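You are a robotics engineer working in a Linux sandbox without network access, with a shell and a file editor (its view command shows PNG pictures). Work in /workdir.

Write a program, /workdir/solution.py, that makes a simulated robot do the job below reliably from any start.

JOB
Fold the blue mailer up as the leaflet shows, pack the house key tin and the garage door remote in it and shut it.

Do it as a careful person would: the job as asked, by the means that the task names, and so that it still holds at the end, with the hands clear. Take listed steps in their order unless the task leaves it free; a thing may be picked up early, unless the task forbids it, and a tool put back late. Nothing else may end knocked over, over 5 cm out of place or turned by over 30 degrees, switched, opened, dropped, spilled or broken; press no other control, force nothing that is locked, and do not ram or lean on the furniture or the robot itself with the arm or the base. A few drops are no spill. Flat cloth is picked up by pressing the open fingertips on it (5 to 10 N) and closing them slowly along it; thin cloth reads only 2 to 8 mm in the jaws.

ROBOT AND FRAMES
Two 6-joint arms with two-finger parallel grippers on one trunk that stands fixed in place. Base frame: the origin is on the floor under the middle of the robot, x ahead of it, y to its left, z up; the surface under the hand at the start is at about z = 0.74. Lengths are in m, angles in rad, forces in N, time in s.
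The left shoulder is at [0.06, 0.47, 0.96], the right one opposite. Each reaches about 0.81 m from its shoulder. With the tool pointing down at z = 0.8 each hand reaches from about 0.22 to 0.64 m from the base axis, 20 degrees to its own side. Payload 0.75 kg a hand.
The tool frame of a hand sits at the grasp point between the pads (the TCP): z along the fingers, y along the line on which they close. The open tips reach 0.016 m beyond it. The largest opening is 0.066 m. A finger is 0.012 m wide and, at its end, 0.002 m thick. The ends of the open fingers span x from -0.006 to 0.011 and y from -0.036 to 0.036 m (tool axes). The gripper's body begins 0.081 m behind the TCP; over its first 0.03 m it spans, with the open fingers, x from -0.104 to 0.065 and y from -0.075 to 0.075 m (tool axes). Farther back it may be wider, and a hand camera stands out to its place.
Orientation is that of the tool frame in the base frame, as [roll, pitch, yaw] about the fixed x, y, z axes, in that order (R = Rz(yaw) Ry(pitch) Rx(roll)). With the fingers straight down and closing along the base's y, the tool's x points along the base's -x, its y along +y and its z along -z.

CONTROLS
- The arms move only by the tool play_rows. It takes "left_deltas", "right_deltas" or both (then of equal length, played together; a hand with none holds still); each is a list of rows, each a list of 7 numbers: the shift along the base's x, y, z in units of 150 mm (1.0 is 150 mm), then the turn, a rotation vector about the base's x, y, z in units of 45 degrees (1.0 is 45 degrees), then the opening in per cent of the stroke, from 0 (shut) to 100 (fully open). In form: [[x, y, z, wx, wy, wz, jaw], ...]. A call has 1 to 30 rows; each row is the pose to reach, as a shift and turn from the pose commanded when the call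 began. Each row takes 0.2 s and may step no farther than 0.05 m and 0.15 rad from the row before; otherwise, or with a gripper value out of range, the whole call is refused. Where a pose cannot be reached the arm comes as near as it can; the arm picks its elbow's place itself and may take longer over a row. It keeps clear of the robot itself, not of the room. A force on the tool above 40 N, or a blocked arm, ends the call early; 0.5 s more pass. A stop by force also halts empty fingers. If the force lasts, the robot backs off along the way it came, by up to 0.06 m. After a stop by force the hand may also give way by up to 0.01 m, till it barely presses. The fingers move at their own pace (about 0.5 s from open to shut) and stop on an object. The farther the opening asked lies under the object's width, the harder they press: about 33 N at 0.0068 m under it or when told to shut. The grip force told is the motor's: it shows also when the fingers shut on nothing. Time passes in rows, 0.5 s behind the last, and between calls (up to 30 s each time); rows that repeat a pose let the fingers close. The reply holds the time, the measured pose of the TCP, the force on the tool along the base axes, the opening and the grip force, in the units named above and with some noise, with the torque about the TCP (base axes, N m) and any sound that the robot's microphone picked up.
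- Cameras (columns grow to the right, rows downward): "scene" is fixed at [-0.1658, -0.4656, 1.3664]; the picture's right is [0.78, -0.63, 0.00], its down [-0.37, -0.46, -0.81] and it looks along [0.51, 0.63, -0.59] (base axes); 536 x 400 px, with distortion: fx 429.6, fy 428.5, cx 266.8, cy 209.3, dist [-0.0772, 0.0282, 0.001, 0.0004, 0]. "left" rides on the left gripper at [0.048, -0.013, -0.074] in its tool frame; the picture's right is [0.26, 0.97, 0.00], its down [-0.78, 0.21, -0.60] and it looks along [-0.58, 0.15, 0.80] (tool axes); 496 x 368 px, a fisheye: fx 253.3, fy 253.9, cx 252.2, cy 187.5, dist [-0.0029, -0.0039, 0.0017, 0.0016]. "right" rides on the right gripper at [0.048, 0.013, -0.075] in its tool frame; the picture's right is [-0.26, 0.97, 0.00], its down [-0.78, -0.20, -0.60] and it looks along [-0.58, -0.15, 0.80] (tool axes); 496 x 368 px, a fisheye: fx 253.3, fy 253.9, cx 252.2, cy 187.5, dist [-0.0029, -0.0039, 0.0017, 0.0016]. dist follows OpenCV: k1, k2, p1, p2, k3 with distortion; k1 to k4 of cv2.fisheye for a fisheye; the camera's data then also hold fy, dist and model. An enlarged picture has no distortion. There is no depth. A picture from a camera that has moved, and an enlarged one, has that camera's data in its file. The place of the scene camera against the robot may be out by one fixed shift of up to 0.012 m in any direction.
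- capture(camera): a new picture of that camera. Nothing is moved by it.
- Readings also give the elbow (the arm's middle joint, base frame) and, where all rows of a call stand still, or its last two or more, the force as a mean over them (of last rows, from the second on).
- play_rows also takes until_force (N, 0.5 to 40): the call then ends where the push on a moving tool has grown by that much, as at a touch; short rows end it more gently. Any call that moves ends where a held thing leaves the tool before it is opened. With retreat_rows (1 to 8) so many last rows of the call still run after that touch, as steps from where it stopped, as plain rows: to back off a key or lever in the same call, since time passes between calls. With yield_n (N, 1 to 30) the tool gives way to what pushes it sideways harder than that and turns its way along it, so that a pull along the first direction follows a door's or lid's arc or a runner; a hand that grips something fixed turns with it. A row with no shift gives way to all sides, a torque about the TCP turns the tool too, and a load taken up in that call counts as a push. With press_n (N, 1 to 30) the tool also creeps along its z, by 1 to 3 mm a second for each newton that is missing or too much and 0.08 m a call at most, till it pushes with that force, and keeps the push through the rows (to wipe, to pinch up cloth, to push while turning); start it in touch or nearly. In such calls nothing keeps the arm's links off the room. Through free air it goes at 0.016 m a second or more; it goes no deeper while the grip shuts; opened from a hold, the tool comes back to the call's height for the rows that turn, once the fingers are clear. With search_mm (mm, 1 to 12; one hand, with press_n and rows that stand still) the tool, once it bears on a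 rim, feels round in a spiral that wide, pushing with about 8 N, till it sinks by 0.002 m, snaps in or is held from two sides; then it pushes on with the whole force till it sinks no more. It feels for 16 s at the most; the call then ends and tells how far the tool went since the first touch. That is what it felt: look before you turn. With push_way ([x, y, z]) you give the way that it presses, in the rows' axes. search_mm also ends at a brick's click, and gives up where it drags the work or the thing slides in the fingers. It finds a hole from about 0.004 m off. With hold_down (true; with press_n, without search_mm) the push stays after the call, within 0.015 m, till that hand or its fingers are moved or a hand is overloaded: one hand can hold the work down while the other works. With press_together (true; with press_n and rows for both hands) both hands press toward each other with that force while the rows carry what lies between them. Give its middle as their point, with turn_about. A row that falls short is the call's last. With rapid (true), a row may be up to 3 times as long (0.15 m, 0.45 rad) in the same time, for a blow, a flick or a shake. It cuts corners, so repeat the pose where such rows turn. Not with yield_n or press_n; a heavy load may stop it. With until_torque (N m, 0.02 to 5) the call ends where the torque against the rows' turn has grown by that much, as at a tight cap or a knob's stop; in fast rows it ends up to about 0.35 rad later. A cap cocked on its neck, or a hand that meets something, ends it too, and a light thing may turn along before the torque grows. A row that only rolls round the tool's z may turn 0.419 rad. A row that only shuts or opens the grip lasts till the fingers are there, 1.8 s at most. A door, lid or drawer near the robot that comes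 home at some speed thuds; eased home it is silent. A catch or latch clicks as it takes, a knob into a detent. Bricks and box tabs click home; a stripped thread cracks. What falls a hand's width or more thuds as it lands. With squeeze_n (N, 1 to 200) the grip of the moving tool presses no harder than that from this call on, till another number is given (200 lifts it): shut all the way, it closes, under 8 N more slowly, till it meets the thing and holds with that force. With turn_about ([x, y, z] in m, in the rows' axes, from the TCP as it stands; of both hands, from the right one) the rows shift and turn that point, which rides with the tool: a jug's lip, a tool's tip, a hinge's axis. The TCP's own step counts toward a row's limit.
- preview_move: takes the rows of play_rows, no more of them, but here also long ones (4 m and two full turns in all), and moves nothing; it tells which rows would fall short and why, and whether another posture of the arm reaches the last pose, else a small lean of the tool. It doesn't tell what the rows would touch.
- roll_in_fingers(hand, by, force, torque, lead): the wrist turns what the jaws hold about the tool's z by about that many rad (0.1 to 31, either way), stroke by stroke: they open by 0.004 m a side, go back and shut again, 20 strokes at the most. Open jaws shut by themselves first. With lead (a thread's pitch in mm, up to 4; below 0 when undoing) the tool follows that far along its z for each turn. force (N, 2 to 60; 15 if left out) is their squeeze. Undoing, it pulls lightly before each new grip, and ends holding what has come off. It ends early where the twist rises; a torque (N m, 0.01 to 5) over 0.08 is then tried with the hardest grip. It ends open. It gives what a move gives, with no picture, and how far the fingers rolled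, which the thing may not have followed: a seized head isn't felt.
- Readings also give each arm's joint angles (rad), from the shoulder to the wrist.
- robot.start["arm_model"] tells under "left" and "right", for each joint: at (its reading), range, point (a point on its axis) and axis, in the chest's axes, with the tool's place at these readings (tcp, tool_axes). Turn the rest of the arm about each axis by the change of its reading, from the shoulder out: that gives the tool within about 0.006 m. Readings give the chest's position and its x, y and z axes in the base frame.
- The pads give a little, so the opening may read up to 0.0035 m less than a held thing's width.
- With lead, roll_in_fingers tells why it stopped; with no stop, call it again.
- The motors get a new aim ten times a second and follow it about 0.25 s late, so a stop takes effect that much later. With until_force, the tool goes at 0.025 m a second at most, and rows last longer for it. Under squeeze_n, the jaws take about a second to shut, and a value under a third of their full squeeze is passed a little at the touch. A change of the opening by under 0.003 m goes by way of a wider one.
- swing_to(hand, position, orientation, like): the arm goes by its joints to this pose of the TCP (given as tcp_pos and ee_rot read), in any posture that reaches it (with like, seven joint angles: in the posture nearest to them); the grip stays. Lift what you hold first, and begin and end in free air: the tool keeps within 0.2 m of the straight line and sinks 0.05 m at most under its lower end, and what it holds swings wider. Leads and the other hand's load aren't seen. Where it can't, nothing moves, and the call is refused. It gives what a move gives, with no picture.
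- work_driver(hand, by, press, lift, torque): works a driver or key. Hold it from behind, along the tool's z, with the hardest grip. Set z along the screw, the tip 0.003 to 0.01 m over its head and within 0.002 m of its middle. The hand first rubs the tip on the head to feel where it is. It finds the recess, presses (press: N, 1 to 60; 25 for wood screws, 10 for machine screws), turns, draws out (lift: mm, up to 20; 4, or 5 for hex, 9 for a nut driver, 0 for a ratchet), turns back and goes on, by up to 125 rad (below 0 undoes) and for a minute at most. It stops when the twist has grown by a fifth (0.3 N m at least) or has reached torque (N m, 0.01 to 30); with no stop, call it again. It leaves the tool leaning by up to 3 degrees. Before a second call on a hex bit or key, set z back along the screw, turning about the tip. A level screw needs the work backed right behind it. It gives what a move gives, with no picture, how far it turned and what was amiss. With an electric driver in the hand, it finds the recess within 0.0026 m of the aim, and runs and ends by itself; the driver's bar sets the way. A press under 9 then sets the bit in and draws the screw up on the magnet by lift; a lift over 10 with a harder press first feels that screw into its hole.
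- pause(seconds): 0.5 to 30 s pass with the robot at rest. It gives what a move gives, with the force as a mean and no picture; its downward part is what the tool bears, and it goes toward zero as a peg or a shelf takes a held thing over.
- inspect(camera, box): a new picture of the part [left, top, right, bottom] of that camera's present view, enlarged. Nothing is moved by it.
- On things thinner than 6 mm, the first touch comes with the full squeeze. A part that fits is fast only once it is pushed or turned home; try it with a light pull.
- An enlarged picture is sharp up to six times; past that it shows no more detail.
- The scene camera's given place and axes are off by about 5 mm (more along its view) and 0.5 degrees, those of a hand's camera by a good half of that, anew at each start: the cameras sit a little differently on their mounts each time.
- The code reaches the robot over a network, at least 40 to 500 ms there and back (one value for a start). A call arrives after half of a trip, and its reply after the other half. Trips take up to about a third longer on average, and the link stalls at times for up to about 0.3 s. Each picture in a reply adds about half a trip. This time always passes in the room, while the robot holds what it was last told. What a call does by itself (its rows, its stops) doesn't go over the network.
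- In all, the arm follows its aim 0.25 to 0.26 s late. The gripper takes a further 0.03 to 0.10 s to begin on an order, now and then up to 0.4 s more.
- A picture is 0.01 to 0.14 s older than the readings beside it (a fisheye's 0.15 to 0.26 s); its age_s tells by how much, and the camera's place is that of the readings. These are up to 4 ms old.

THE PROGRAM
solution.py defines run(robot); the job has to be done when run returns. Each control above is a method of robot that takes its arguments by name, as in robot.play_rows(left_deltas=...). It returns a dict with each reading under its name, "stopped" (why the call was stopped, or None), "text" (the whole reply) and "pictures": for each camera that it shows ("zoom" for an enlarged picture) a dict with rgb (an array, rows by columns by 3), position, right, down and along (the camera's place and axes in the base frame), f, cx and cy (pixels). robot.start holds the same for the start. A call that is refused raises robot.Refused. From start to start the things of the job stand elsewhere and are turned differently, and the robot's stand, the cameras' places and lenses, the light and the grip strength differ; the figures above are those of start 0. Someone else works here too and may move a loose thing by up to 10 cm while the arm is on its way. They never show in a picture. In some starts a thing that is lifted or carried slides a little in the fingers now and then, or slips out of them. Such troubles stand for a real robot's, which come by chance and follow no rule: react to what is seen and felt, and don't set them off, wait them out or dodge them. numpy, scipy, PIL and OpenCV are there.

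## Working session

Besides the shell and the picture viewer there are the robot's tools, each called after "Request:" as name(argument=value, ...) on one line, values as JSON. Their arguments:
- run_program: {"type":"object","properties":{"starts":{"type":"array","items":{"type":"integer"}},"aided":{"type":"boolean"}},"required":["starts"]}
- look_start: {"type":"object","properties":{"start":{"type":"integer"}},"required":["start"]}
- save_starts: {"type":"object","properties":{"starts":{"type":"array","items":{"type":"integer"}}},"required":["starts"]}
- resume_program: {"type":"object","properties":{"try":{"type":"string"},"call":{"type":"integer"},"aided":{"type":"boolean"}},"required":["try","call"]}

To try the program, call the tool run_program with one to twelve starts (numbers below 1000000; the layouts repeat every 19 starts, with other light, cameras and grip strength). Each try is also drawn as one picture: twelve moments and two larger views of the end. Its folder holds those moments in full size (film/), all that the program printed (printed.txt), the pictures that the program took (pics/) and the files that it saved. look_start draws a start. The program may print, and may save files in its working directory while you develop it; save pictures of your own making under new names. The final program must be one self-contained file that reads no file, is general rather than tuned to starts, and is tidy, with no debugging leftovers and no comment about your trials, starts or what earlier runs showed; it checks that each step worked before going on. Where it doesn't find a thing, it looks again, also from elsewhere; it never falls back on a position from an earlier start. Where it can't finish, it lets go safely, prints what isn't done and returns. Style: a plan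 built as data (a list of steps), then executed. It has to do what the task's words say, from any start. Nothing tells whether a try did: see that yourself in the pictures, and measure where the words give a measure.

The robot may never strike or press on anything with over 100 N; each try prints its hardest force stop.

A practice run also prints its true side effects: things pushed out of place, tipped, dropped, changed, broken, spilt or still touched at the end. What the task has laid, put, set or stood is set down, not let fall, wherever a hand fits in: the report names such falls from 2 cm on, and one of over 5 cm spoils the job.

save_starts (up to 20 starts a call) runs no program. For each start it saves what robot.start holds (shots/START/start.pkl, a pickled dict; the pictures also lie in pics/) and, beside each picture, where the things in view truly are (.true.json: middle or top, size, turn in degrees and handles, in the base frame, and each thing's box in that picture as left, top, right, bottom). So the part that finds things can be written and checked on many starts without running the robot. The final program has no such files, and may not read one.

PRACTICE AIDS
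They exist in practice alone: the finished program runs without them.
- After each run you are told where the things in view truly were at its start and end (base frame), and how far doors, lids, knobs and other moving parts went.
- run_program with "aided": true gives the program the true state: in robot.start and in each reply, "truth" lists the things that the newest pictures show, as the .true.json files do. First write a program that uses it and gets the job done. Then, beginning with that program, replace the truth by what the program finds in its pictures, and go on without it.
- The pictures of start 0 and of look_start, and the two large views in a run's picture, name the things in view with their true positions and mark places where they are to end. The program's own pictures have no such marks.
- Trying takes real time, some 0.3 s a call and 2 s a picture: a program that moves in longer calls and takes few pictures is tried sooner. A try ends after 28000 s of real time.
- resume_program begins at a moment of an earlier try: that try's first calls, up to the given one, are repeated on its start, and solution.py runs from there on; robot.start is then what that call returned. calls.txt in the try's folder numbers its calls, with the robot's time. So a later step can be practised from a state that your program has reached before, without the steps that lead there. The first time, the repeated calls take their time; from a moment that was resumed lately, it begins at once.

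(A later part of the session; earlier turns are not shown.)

```bash
cd /workdir; ls; wc -l src/*.py dev/*.py; cat mk
```

```text
dev
mk
pics
runs
shots
solution.py
src
src_065
start0
   188 src/a_geom.py
   243 src/b_arm.py
   266 src/c_look.py
   599 src/d_job.py
    22 dev/cal.py
    22 dev/cal2.py
    21 dev/cal3.py
    62 dev/dbg.py
    87 dev/dry.py
    21 dev/dry1.py
    14 dev/e1.py
    19 dev/e2.py
    21 dev/e3.py
    18 dev/e4.py
    21 dev/e5.py
    27 dev/e6.py
    20 dev/e7.py
    23 dev/e8.py
    12 dev/e9.py
    28 dev/fitplay.py
    50 dev/kin.py
     7 dev/lg.py
    69 dev/lib0.py
   121 dev/lib1.py
    62 dev/lid.py
    11 dev/mont.py
    24 dev/ortho.py
   101 dev/over.py
    47 dev/p1.py
    40 dev/p2.py
    47 dev/p3.py
    12 dev/p4.py
    52 dev/pnp.py
    65 dev/pose.py
    66 dev/prim.py
    50 dev/q1.py
    37 dev/q2.py
    38 dev/q3.py
    26 dev/s1.py
    16 dev/see.py
    53 dev/sel.py
    14 dev/sum.py
    14 dev/t.py
    11 dev/views.py
   134 dev/walls.py
    50 dev/walls_old.py
     1 dev/x.py
  2952 total
#!/bin/bash
# mk [python lines] : development solution.py ; mk final : the real one
cd /workdir; cat src/a_geom.py src/b_arm.py src/c_look.py src/d_job.py > solution.py
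[ "$1" = final ] || { cat dev/over.py; printf '%s\n' "$@"; } >> solution.py
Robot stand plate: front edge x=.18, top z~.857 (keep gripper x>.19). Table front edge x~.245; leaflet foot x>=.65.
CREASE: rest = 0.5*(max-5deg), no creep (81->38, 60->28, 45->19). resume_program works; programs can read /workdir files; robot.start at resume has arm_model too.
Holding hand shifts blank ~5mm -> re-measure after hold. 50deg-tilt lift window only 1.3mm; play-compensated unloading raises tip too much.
Hinge limit ~140deg. rest 72 after brief 139, 77/80/82 after repeated pressing at limit; 15s hold at 66-75deg adds 3deg. Reverse bending also sets (0.5*(d-5)). Base must be held near the hinge or finger friction lifts it. Replays of long contact sequences diverge (resume inexact).
```

```bash
cd /workdir; cat src/d_job.py
```

```text
# ---------------------------------------------------------------- the job

# Views for calibrating: x, distance to the hand's own side, z, camera side, lean azimuth, lean.
SURVEY = [(450, 90, 130, 15, 15, 60), (460, 80, 100, 60, -45, 30), (400, 180, 120, 75, -150, 40),
          (370, 20, 140, -165, -120, 60), (330, 50, 150, -60, -90, 60), (400, 130, 120, -135, -135, 50),
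          (310, 20, 140, 180, 30, 30)]
# Where the mailer lies for each part of the work, so that both arms reach it well.
FLAT_PLACE, BACK_PLACE = Frame(392, -5, 0), Frame(348, -10, 38)
SIDE_PLACE = {"left": Frame(375, 10, -10), "right": Frame(375, 25, 5)}
LID_PLACE = Frame(375, 10, -9)
FETCHER = {TIN: "left", REMOTE: "right"}
TRIES = 3


def require(condition, complaint):
    if not condition:
        raise Trouble(complaint)


class Eyes(Hands):
    """Keeps track of the mailer (`state`: its place and the angle of each crease) and finds the things."""

    def __init__(self, robot):
        super().__init__(robot)
        self.state = dict.fromkeys(list(PANELS)[1:], 0.0)
        self.holder = None

    def believe(self, state):
        self.state.update(state)
        self.frame = Frame(self.state["x"], self.state["y"], self.state["yaw"])

    def picture(self, hand):
        return View(self.arms[hand], self.robot.capture(camera=hand)["pictures"][hand])

    def aside(self, *hands):
        self.swing({hand: [(vec(350, 280 * SIDE[hand], 200), tool(180, (-45 * SIDE[hand], 10)), WIDE)]
                    for hand in hands}, WORLD)

    def outlook(self, hand, target):
        az = -65 * SIDE[hand]
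        p = self.frame.world(target) - heading(az) * 120 + UP * 140
        return np.clip(p, (270, -300, 0), (470, 400, 260)), tool(az + 180, (az, 20)), WIDE

    def look(self, movers=(), target=(0, 0, 30), folds=None, cameras=HANDS, tilted=False):
        """Measures the mailer. The `movers` first go to see it well; folds: {crease: (angle expected, spread)}."""
        folds = folds or {}
        self.state.update({name: angle for name, (angle, _) in folds.items()}, z=0, roll=0, pitch=0)
        spreads = {"x": 20, "y": 20, "yaw": 8, **{name: 3 for name in PANELS if abs(self.state.get(name, 0)) > 4},
                   **{name: spread for name, (_, spread) in folds.items()},
                   **({"z": 8, "roll": 5, "pitch": 5} if tilted else {})}
        for _ in range(3):
            if movers:
                self.swing({hand: [self.outlook(hand, target)] for hand in movers}, WORLD)
            self.pause(0.5)
            views, before = [self.picture(hand) for hand in cameras], self.frame
            state, self.doubt = fit_mailer(views, self.state, spreads)
            self.believe(state)
            self.misfit = misfit(views, state)
            if self.misfit < 0.2 and (not movers or self.frame.near(before, 50, 25)):
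                return
        raise Trouble("the mailer does not look as it should")

    def look_round(self, **what):
        """A look with every hand that is free."""
        self.look([hand for hand in HANDS if hand != self.holder], **what)

    def survey(self):
        views = [View(arm, self.robot.start["pictures"][hand]) for hand, arm in self.arms.items()]
        for _ in range(3):
            self.aside(*HANDS)
            for hand, s in SIDE.items():
                for x, y, z, face, az, lean in SURVEY:
                    self.swing({hand: [(vec(x, 40 + s * y, z), tool(s * face, (s * az, lean)), WIDE)]}, WORLD, wait=4)
                    views.append(self.picture(hand))
                self.aside(hand)
            place, errors, _ = calibrate(list(self.arms.values()), views)
            if sum(len(e) > 30 and np.median(abs(e)) < 0.8 for e in errors) >= len(views) - 2:
                return self.believe(place)
            views = []
        raise Trouble("the views of the blank do not agree")

    def see_thing(self, hand, name, middle, reach):
        """The middle and long axis (azimuth) of the thing's top, if this hand's camera sees it there."""
        score, p, R = find_thing(self.picture(hand), name, middle, reach)
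        if score > 0.78:
            return p, np.degrees(np.arctan2(R[1, 0], R[0, 0]))

    def search(self, name):
        hand = FETCHER[name]
        s = SIDE[hand]
        for x, y in ((360, 330), (300, 230), (440, 230), (440, 430), (280, 430), (360, 90)):
            p = vec(x, s * y if s > 0 else -0.8 * y, 230)
            self.swing({hand: [(p, tool(s * 165, (-s * 15, 0)), WIDE)]}, WORLD, wait=4)
            if found := self.see_thing(hand, name, vec(p[0] + 50, p[1], THICK), 190):
                return found
        raise Trouble("the %s is not to be seen" % name)


class Walls(Eyes):
    """Turns the blank into a tray."""

    def rise(self, hands, height):
        self.go({hand: [(self.planned(hand) + UP * height,)] for hand in hands}, step=15, free=True)

    def touch_down(self, spots, force, **options):
        self.go({hand: [(p + UP * 22,)] for hand, p in spots.items()}, free=True)
        self.go({hand: [(p + UP * 2,)] for hand, p in spots.items()}, step=10)
        self.press(spots, force, **options)

    def drag(self, goal):
        """Slides the flat blank with shut fingers pressed on its side walls."""
        for _ in range(4):
            self.look_round(target=(20, 0, 0))
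            if self.frame.near(goal, 22, 6) and abs(self.frame.origin[0] - goal.origin[0]) < 11:
                return
            spots = {}
            for hand, s in SIDE.items():
                reach = lambda p: np.linalg.norm((self.frame.world(p) - self.arms[hand].points[0])[:2])
                spot = min((vec(u, s * v, CARD) for u in (-30, 0, 30) for v in (90, 115, 150, 185)),
                           key=lambda p: max(reach(p), 540) + max(310 - self.frame.world(p)[0], 0)
                           + np.hypot(p[0], s * p[1] - 115) / 10)
                if reach(spot) < 600:
                    spots[hand] = spot
            require(spots, "the blank is out of reach")
            if len(spots) == 1:
                self.aside(OTHER[min(spots)])
            self.swing({hand: [(p + UP * 90, tool(180), 0)] for hand, p in spots.items()})
            self.touch_down(spots, 8)
            ways = {hand: [self.frame.carried(self.pose(hand), goal, k) for k in (0.25, 0.5, 0.75, 1)] for hand in spots}
            for part in (slice(None), slice(3, None)):
                self.go({hand: way[part] for hand, way in ways.items()}, step=8, turn=3, wait=2, free=True,
                        press_n=8, push_way=DOWN)
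            self.rise(spots, 60)
            self.believe(dict(x=goal.origin[0], y=goal.origin[1], yaw=goal.yaw))
        raise Trouble("the blank does not slide to its place")

    def arch(self):
        """Squeezes the front ears toward each other till one buckles down and props up the front edge."""
        way = {hand: heading(-123 * s) for hand, s in SIDE.items()}
        axes = {hand: tool(147 * s, (-130 * s, 14)) for hand, s in SIDE.items()}
        pad = lambda hand, v, z: between(vec(-84, SIDE[hand] * (v + 3.2), z), axes[hand], way[hand], WIDE)
        self.swing({hand: [(pad(hand, 132, 60), axes[hand], WIDE)] for hand in HANDS})
        self.go({hand: [(pad(hand, 132, z),) for z in (10, 5, 1)] for hand in HANDS}, step=15)
        self.press(HANDS, 6)
        low = {hand: (self.at(hand) - pad(hand, 122, 0))[2] for hand in HANDS}
        for squeeze in (10, 14, 18, 21, 24, 27):
            self.go({hand: [(pad(hand, 122 - squeeze, low[hand]),)] for hand in HANDS}, step=2, wait=1,
                    press_n=6, push_way=DOWN)
            if sum((pad(hand, 122, 0) - self.at(hand))[1] * s for hand, s in SIDE.items()) > 38:
                break
        self.go({hand: [(self.planned(hand) + vec(0, s * (squeeze + 12), z),) for z in (2, 50)]
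                 for hand, s in SIDE.items()}, step=8, free=True)

    def front_gaps(self):
        """How high the front edge stands off the table on each side."""
        self.look_round(target=(-50, 0, 0), tilted=True, folds={
            name: (self.state[name], 25) for name in ("left front ear", "right front ear")})
        return {hand: self.state["z"] + (tilt_of(self.state) @ on_panel("front", -104, 45 * s, self.state))[2]
                for hand, s in SIDE.items()}

    def fold_front(self):
        if self.state["front"] > 60:
            return
        if not any(self.state[hand + " front ear"] < -20 for hand in HANDS):
            self.drag(FLAT_PLACE)
            self.arch()
        gaps = self.front_gaps()
        hand = max(gaps, key=gaps.get)
        require(gaps[hand] > 10 and self.state[hand + " front ear"] < -20, "the front edge has not come up")
        s, other, forward = SIDE[hand], OTHER[hand], heading(0)
        axes = lambda lean, aside=0: tool(90 * s, (0, lean), (90 * s, aside))
        under = lambda u, z, lean: (between(vec(u, 45 * s, z), axes(lean), forward, WIDE), axes(lean), WIDE)

        def stroke(angle):
            R = axes(np.interp(angle, (15, 50, 138), (32, 18, 12)), np.interp(angle, (40, 138), (0, -15)))
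            jaw = np.interp(angle, (15, 50, 100), (66, 40, 28))
            tip = hooked("front", 58, angle, 45 * s, R, 11) + forward * np.interp(angle, (30, 70), (5, 0))
            return between(tip, R, forward, jaw), R, jaw

        holding, spot = tool(90 * s, (115 * s, 36)), vec(22, -5 * s, 8)
        self.swing({other: [(vec(50, -90 * s, 100), holding, 0)]})
        self.swing({hand: [under(-108, 70, 22)]})
        self.move(hand, under(-112, 20, 23), step=10, free=True)
        self.move(hand, under(-111, 4, 24), under(-101, 3, 28), under(-90, 3, 33), step=6)
        self.swing({other: [(spot + UP * 50, holding, 0)]})
        self.touch_down({other: spot}, 13, hold_down=True)
        self.move(hand, under(-94, 3, 33), step=3)
        self.take_up_play(hand, UP * 10, 6)
        self.move(hand, *map(stroke, (20, 30, 45, 60, 75, 90, 105, 120, 138)), step=8)
        self.move(hand, (None,), wait=22, press_n=14, free=True)
        self.move(hand, *[stroke(angle)[:1] for angle in (120, 100, 80, 65)], step=12, free=True)
        self.take_up_play(other, UP * 10, 4)
        self.move(other, (self.planned(other) + UP * 22,), step=8)
        self.move(other, (vec(70, -70 * s, 110),), free=True)
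        self.rise([hand], 60)
        self.look_round(target=(-30, 0, 20), folds={
            "front": (78, 25), "left front ear": (-30, 20), "right front ear": (-30, 20)})
        require(self.state["front"] > 60, "the front wall has not stayed up")

    def pinch(self, hand, what):
        self.jaws(hand, 0, wait=3)
        require(0.8 < self.arms[hand].gap < 4.5, "the %s is not between the fingers" % what)

    def let_go(self):
        if hand := self.holder:
            self.holder = None
            self.jaws(hand, 30)
            self.move(hand, backed(self.pose(hand), 60), free=True)

    def hold(self, hand, goal, along=48, lean=24):
        """Takes the mailer by its front wall, holds that upright and brings it to `goal`."""
        s = SIDE[hand]
        grip = edge_grip(-80, along * s, -lean * s, s)
        if self.holder != hand or self.arms[hand].gap < 0.8:
            self.let_go()
            self.look_round(folds={"front": (self.state["front"], 8)})
            self.swing({hand: [(*backed(folded("front", grip, self.state), 45), 30)]})
            self.look(cameras=[OTHER[hand], hand])
            self.move(hand, folded("front", grip, self.state), step=8)
            self.holder = hand
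            self.pinch(hand, "front wall")
        elif self.frame.near(goal, 20, 8):
            return
        for _ in range(3):
            self.aside(OTHER[hand])
            upright = swung(self.pose(hand), vec(-46.5, 0, CARD / 2), (0, 1, 0), 90 - self.front_tilt(hand))
            p, R = upright[0] * (1, 1, 0) + UP * min(upright[0][2], 36), upright[1]
            self.move(hand, *[self.frame.carried((p + UP * 2, R), goal, k) for k in (0, 0.5, 1)], step=10, turn=4)
            self.believe(dict(x=goal.origin[0], y=goal.origin[1], yaw=goal.yaw, front=90))
            self.move(hand, (p, R), free=True)
            self.move(hand, (p - UP, R))
            self.look_round()
            require(self.arms[hand].gap > 0.8 and abs(self.at(hand)[0] + 46.5) < 9, "the front wall has slipped away")
            if self.frame.near(goal, 15, 6):
                return
        raise Trouble("the mailer does not follow the hand")

    def front_tilt(self, hand):
        """The angle of the front wall, from the fingers that pinch it."""
        normal = self.pose(hand)[1][:, 1] * SIDE[hand]
        return np.degrees(np.arctan2(normal[0], normal[2]))

    def fold_back(self):
        """The left hand pinches a corner of the lid and pushes it in, so that the back wall folds far over and sets."""
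        if self.state["back"] > 88:
            return
        self.hold("right", BACK_PLACE, 45, 15)
        level = swung(self.pose("right"), vec(-46.5, 0, CARD / 2), (0, 1, 0), 5)
        front = lambda roll: rolled(level, roll, 121)
        corner = lambda back, slope, roll=0: rolled(
            folded("lid", edge_grip(176, 50, -135, -1), {"back": back, "lid": slope - back}), roll, 121)
        first = self.state["back"], self.state["back"] + self.state["lid"]
        tilt = 22 if corner(*first)[0][2] < 55 else 0
        self.move("right", *map(front, (0, tilt / 2, tilt)), step=8, turn=3)
        p, R = corner(*first, tilt)
        self.swing({"left": [(p - R[:, 2] * 60 + UP * 40, R, 50)]})
        self.move("left", backed((p, R), 50), free=True)
        self.move("left", (p,), step=8)
        self.pinch("left", "lid")
        self.together([{"right": front(roll * tilt), "left": corner(back, slope, roll * tilt)} for back, slope, roll in (
            (15, 25, 0.8), (30, 42, 0.4), (45, 50, 0.1), (60, 52, 0), (75, 52, 0), (90, 52, 0), (105, 52, 0),
            (120, 50, 0), (135, 49, 0), (150, 48, 0)) if back > first[0] + 8], step=8, turn=4)
        p, R = corner(150, 48)
        for _ in range(2):
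            p = p + (corner(150, 48)[0] - self.at("left") + (self.at("right") - level[0]) * (1, 0, 0)) * (1, 0, 1)
            self.move("left", (p, R), step=8)
        for _ in range(3):
            self.pause(27)
        self.move("left", corner(135, 42), corner(120, 35), corner(103, 27), step=8, turn=4)
        self.jaws("left", 30)
        self.move("left", backed(corner(103, 27), 50), free=True)
        self.look_round(target=(50, 0, 40), folds={"back": (98, 20), "lid": (-74, 20), "left back ear": (-10, 15),
                                                   "right back ear": (-20, 15)})
        require(self.state["back"] > 88, "the back wall has not stayed up")

    def fold_ear(self, hand, wall):
        """A shut finger sweeps the ear in, far enough for it to stay; it keeps low, to spare the wall's crease."""
        s, w, name = SIDE[hand], 1 if wall == "back" else -1, "%s %s ear" % (hand, wall)
        if self.state[name] > 55:
            return
< truncated lines 283-325 >
..., outer, 154, 34, 54, 23, 14)
        self.swing({hand: [(p + UP * 50, R, jaw)]})
        self.move(hand, (p,), free=True)
        return [(outer, 156, 34, 52, 23, 1), ((outer + 91) / 2, 168, 26, 48, 23, 1)]

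    def fold_side(self, hand):
        """Stands the outer wall up, rolls the inner wall over the ears and strokes its tab down into the slot."""
        s, axes = SIDE[hand], lambda lean: tool(180, (-90 * SIDE[hand], lean))
        self.hold(OTHER[hand], SIDE_PLACE[hand])
        self.clicked, rows = False, [(92, 180, 12, 46, 24, 1), (92, 210, 6, 42, 22, 1), (91, 235, 0, 36, 18, 1)]
        if self.state[hand + " outer"] < 35:
            rows = self.lift_side(hand) + rows
        elif self.state[hand + " outer"] < 78:
            rows = self.straddle_side(hand) + rows
        else:
            self.swing({hand: [(vec(14, 76 * s, 110), axes(0), 30)]})
            self.move(hand, (vec(14, 76 * s, 70),), free=True)
            rows = []
        self.move(hand, *[self.side_stroke(hand, *row) for row in rows + [(90, 250, -5, 27, 13, 1)]], step=6, turn=4)
        self.jaws(hand, 0, wait=3)
        z = self.planned(hand)[2]
        self.move(hand, (vec(14, 77 * s, z), axes(5)), turn=2, wait=1)
        self.move(hand, (vec(14, 79 * s, z - 2), axes(-6)), turn=2, wait=1)
        self.press([hand], 18, rows=9, squeeze_n=6)
        self.move(hand, (None, None, 22), wait=2, squeeze_n=200)
        self.move(hand, (vec(14, 79 * s, 80), axes(6), 26), (vec(8, 68 * s, 82), axes(55), 0), free=True)
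        self.move(hand, (vec(8, 66 * s, 66),), step=8)
        self.press([hand], 12, rows=9)
        self.move(hand, (vec(14, 100 * s, 110),), free=True)
        self.believe({hand + " " + part: 90 for part in ("front ear", "back ear", "top", "inner")})
        self.look_round(target=(0, 40 * s, 30), folds={hand + " outer": (90, 20), "back": (self.state["back"], 6)})
        require(self.clicked and self.state[hand + " outer"] > 78, "the %s tab has not clicked home" % hand)


class Job(Walls):
    """Packs the tray and shuts it."""

    def pick(self, name):
        """Lifts the thing by the middle of its long sides."""
        hand, width = FETCHER[name], SIZES[name][1]
        middle, az = self.search(name)
        for _ in range(4):
            home = self.arms[hand].points[0] - middle
            face = min(az, az + 180, key=lambda a: abs(wrap(a - np.degrees(np.arctan2(home[1], home[0])))))
            self.swing({hand: [(middle + UP * 60, tool(face), WIDE)]}, WORLD, wait=4)
            before, (middle, az) = middle, self.see_thing(hand, name, middle, 120) or self.search(name)
            if np.linalg.norm(middle - before) < 15:
                break
        face += wrap(2 * (az - face)) / 2
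        spot, R = self.frame.local(middle * (1, 1, 0)), self.frame.R.T @ tool(face)
        self.move(hand, (spot + UP * 30, R), free=True)
        self.move(hand, (spot + UP * 5,), step=10)
        self.jaws(hand, 0, wait=4)
        require(-5 < self.arms[hand].gap - width < 3, "the %s is not between the fingers" % name)
        self.move(hand, (spot + UP * 140,), free=True)

    def in_hand(self, name):
        """The middle of the held thing's underside, in the tool's axes from the fingertips."""
        hand = FETCHER[name]
        self.pause(0.5)
        require(self.arms[hand].gap > SIZES[name][1] - 5, "the %s has slipped out" % name)
        view, (tip, R) = self.picture(hand), self.arms[hand].tip()
        score, p, axes = max((fit_thing(view, name, tip + R @ vec(x, 0, -9), R @ spin((1, 0, 0), 180) @ rz(yaw),
                                        (6, 2, 4), (2, 8, 2)) for yaw in (0, 180) for x in (-16, -8, 0, 8, 16)),
                             key=lambda match: match[0])
        return (p - axes[:, 2] * THICK - tip) @ R * (1, 0, 1) if score > 0.7 else vec(0, 0, 5)

    def clear_away(self, name, spot):
        """Moves a thing to `spot` if the blank lies near it or will come near it."""
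        middle, _ = self.search(name)
        places = [self.frame, FLAT_PLACE, BACK_PLACE, *SIDE_PLACE.values()]
        rims = [place.world(self.frame.carried((p, np.eye(3)), FLAT_PLACE, k)[0] if k else p)
                for place in places for k in ((0, 0.3, 0.6) if place is self.frame else (0,)) for p in RIM[::6]]
        if np.linalg.norm((np.array(rims) - middle)[:, :2], axis=1).min() > 65:
            return
        hand = FETCHER[name]
        self.pick(name)
        self.swing({hand: [(vec(*spot, 100), tool(180 - 10 * SIDE[hand]), 0)]}, WORLD)
        p = self.frame.local(vec(*spot, self.in_hand(name)[2]))
        self.move(hand, (p + UP * 25,), free=True)
        self.move(hand, (p,), step=8)
        self.jaws(hand, WIDE)
        self.rise([hand], 100)

    def settle(self):
        """Has the mailer stand free at the place for packing and shutting."""
        self.let_go()
        self.look_round()
        if not self.frame.near(LID_PLACE, 22, 8):
            self.hold("right", LID_PLACE)
            self.let_go()
            self.look_round()

    def pack(self, name, v):
        """Sets the thing down against the back wall, at v; the hand leans so that its outer finger clears the side."""
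        hand, (length, width) = FETCHER[name], SIZES[name]
        self.settle()
        self.pick(name)
        self.look([OTHER[hand]], cameras=[OTHER[hand]])
        self.aside(OTHER[hand])
        R = tool(0, (90 * np.sign(v), 15))
        self.swing({hand: [(vec(0, v * 0.6, 120), R, 0)]})
        offset = R @ self.in_hand(name)
        at = lambda u, v, z: (vec(u, v, z) - offset,)
        low, back = CARD + 1 + width / 2 * np.sin(np.radians(15)), 45 - length / 2
        self.move(hand, at(0, v * 0.6, 66), free=True)
        self.move(hand, at(0, v * 0.6, 66), free=True)
        self.move(hand, at(0, v * 0.7, 40), at(0, v, low + 5), at(back + 1, v, low), step=8)
        self.jaws(hand, width + 7, wait=3)
        self.move(hand, at(back, v * 0.9, 36), at(back, v * 0.5, 110), step=12, free=True)
        self.look_round()
        found = self.see_thing(hand, name, self.frame.world((0, v, CARD + THICK)), 40) \
            or self.see_thing(OTHER[hand], name, self.frame.world((0, v, CARD + THICK)), 40)
        require(found, "the %s does not lie in the mailer" % name)

    def lid_angles(self, spread):
        return {name: (self.state[name], spread) for name in ("back", "lid")}

    def raise_lid(self):
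        """The left hand takes the lid by its left wing and stands it up."""
        self.settle()
        self.look_round(target=(80, 0, 60), folds=self.lid_angles(8))
        wing = lambda back, slope, angle: folded("left wing", edge_grip(157, 100, -90, -1),
                                                 {"back": back, "lid": slope - back, "left wing": angle})
        back, slope = self.state["back"], self.state["back"] + self.state["lid"]
        p, R = wing(back, slope, 0)[0], wing(back, slope, 28)[1]
        self.swing({"left": [(*backed((p, R), 60), 50)]})
        self.move("left", backed((p, R), 40), free=True)
        self.move("left", (p,), step=10)
        self.move("left", (*wing(back, slope, 20), 0), step=4)
        self.pinch("left", "left wing")
        self.move("left", *[wing(back, angle, 20) for angle in np.linspace(slope, 82, 6)[1:]], step=8, turn=4)
        self.look(["right"], target=(46, -30, 90), cameras=["right"],
                  folds={"back": (back, 3), "lid": (82 - back, 8), "left wing": (20, 4)})

    def wing_sweep(self, hand, skew, angle, gap=None):
        """One finger is behind the lid, the other sweeps the wing round."""
        s, height = SIDE[hand], 32 * np.sin(np.radians(angle))
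        gap = gap or height + 10
        p = vec(163, s * (72 + 32 * np.cos(np.radians(angle))), CARD / 2 + height - gap / 2)
        return *folded("lid", (p, edge_grip(0, 0, -(90 + skew) * s, -s)[1]), self.state), gap

    def fold_wing(self, hand, skew):
        """Turns the wing in by its end, then clamps it flat on the lid; that hand then holds the lid."""
        s, name = SIDE[hand], hand + " wing"
        end = lambda angle: folded(name, edge_grip(162, 102 * s, -153 * s, -s), {**self.state, name: angle})
        first = self.state[name]
        self.swing({hand: [(*backed(end(first), 60), 30)]})
        self.move(hand, backed(end(first), 35), free=True)
        self.move(hand, end(first), step=10)
        self.pinch(hand, name)
        self.move(hand, *map(end, np.linspace(first, 120, 9)[1:]), step=8, turn=6)
        self.move(hand, *map(end, (100, 80, 60)), step=12, turn=8)
        self.jaws(hand, 30)
        self.move(hand, backed(end(60), 45), free=True)
        self.state[name] = 60
        p, R, _ = self.wing_sweep(hand, skew, 45, 42)
        if skew < 20:
            self.swing({hand: [(vec(0, 200 * s, 190), tool(180, (-90 * s, 50)), 42)]})
            self.flip(hand, vec(0, 200 * s, 190), R)
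        self.swing({hand: [(p + vec(0, 30 * s, 0) - R[:, 2] * 30, R, 42)]})
        self.move(hand, (p + vec(0, 15 * s, 0),), free=True)
        self.move(hand, *[self.wing_sweep(hand, skew, angle, 42 if angle < 100 else None)
                          for angle in (45, 60, 75, 90, 105, 120, 135, 150)], step=6)
        self.move(hand, (on_panel("lid", 166, 48 * s, self.state, CARD), R, 0), step=4, wait=3)
        self.state[name] = 172
        require(3.5 < self.arms[hand].gap < 9, "the %s is not clamped on the lid" % name)

    def fold_wings(self):
        self.raise_lid()
        self.fold_wing("right", 40)
        self.jaws("left", 30)
        self.move("left", backed(self.pose("left"), 45), free=True)
        self.state["left wing"] = 10
        self.fold_wing("left", 8)
        way = [self.wing_sweep("right", 40, angle) for angle in (150, 130, 110, 90, 75)]
        self.move("right", *way, (way[-1][0] + vec(0, -25, 25),), step=10, free=True)
        self.look(["right"], target=(46, -30, 90), cameras=["right"], folds={**self.lid_angles(5), "right wing": (100, 15)})
        require(self.state["right wing"] > 85, "the right wing has not stayed in")

    def tuck(self):
        """The left hand brings the lid over; the right folds the flap under and steers it in behind the front wall."""
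        back = self.state["back"]
        creases = lambda slope, flap=0: {"back": back, "lid": slope - back, "flap": flap}
        clamp = lambda slope: folded("lid", (vec(166, 48, CARD), edge_grip(0, 0, -98, -1)[1]), creases(slope))
        on_lid = lambda slope, off=0: (on_panel("lid", 178, -8, creases(slope), -off), tool(180, (90, 12)))

        def on_flap(slope, flap, radius, off=0):
            p = on_panel("flap", 194.4 + radius, 0, creases(slope, flap), -off - 5)
            return p, tool(180, (0, np.interp(flap, (0, 110), (0, 22))), (90, 12))

        def bring(left, right, times):
            """Leads both hands by what the creases' springs hold them back."""
            for _ in range(times):
                self.go({hand: [(self.planned(hand) + np.clip(pose[0] - self.at(hand), -6, 6),)]
                         for hand, pose in (("left", left), ("right", right))}, step=4)

        for _ in range(3):
            self.move("left", *map(clamp, np.linspace(back + self.state["lid"], 138, 6)[1:]), step=8, turn=4)
            self.look(cameras=["right"], folds={"lid": (138 - back, 5)})
            p, R = on_flap(138, self.state["flap"], 38, 12)
            self.swing({"right": [(p + UP * 30, R, 0)]})
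            self.move("right", (p,), free=True)
            self.move("right", *[on_flap(138, flap, 37) for flap in np.linspace(self.state["flap"], 124, 9)], step=6)
            bring(clamp(138), on_flap(138, 124, 37), 1)
            lead = {hand: self.planned(hand) - pose[0] for hand, pose in
                    (("left", clamp(138)), ("right", on_flap(138, 124, 37)))}
            self.together([{hand: (pose[0] + lead[hand], pose[1]) for hand, pose in
                            (("left", clamp(slope)), ("right", on_flap(slope, flap, radius)))}
                           for slope, flap, radius in ((144, 122, 36), (150, 119, 34), (156, 115, 31))], step=4, turn=2)
            p = on_flap(156, 95, 30)[0]
            self.move("right", (p,), (p + vec(-15, 0, 65),), step=10, free=True)
            self.look(cameras=["right"], folds={"lid": (156 - back, 5), "flap": (85, 25)})
            if self.state["flap"] > 82:
                break
        require(self.state["flap"] > 82, "the flap has not gone in")
        slope = back + self.state["lid"]
        self.move("right", on_lid(slope, 22), on_lid(slope), step=8)
        p, R = self.planned("left"), clamp(156)[1]
        up = on_lid(156, 1)[0] - on_lid(156)[0]
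        self.move("left", (p + up * 3, R, 16), wait=2)
        self.move("left", (p + up * 3 - R[:, 2] * 60,), (p + up * 20 - R[:, 2] * 70,), step=8, free=True)
        self.move("right", *map(on_lid, np.linspace(slope, 178, 5)[1:]), step=4)
        self.believe({**creases(180, 90), "left wing": 105})
        self.press(["right"], 8, rows=9, hold_down=True)
        for _ in range(3):
            self.pause(30)
        self.rise(["right"], 70)
        self.look(["right"], cameras=["right"], folds={"lid": (90, 10), "flap": (90, 30)})
        require(self.state["back"] + self.state["lid"] > 175, "the lid does not stay shut")

    def withdraw(self):
        """Opens both hands and takes them clear."""
        self.let_go()
        for hand, arm in self.arms.items():
            if self.at(hand)[2] < 150:
                self.jaws(hand, min(WIDE, arm.gap + 20))
                self.move(hand, backed(self.pose(hand), 50), free=True)
                self.rise([hand], 50)


# ---------------------------------------------------------------- the plan

PLAN = [
    ("find the blank", Job.survey),
    ("clear the tin out of the way", Job.clear_away, TIN, (420, 420)),
    ("clear the remote out of the way", Job.clear_away, REMOTE, (380, -305)),
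    ("fold the front wall up", Job.fold_front),
    ("fold the back wall up", Job.fold_back),
    ("fold the left back ear in", Job.fold_ear, "left", "back"),
    ("fold the left front ear in", Job.fold_ear, "left", "front"),
    ("fold the right back ear in", Job.fold_ear, "right", "back"),
    ("fold the right front ear in", Job.fold_ear, "right", "front"),
    ("fold the right side", Job.fold_side, "right"),
    ("fold the left side", Job.fold_side, "left"),
    ("pack the tin", Job.pack, TIN, -31),
    ("pack the remote", Job.pack, REMOTE, 28),
    ("fold the wings in", Job.fold_wings),
    ("tuck the flap in and shut the lid", Job.tuck),
]


def run(robot):
    job = Job(robot)
    for index, (title, step, *arguments) in enumerate(PLAN):
        for _ in range(TRIES):
            try:
                step(job, *arguments)
                break
            except (Trouble, robot.Refused) as trouble:
                print("Could not %s: %s" % (title, trouble))
                job.withdraw()
        else:
            print("Not done:", "; ".join(entry[0] for entry in PLAN[index:]))
            return
```

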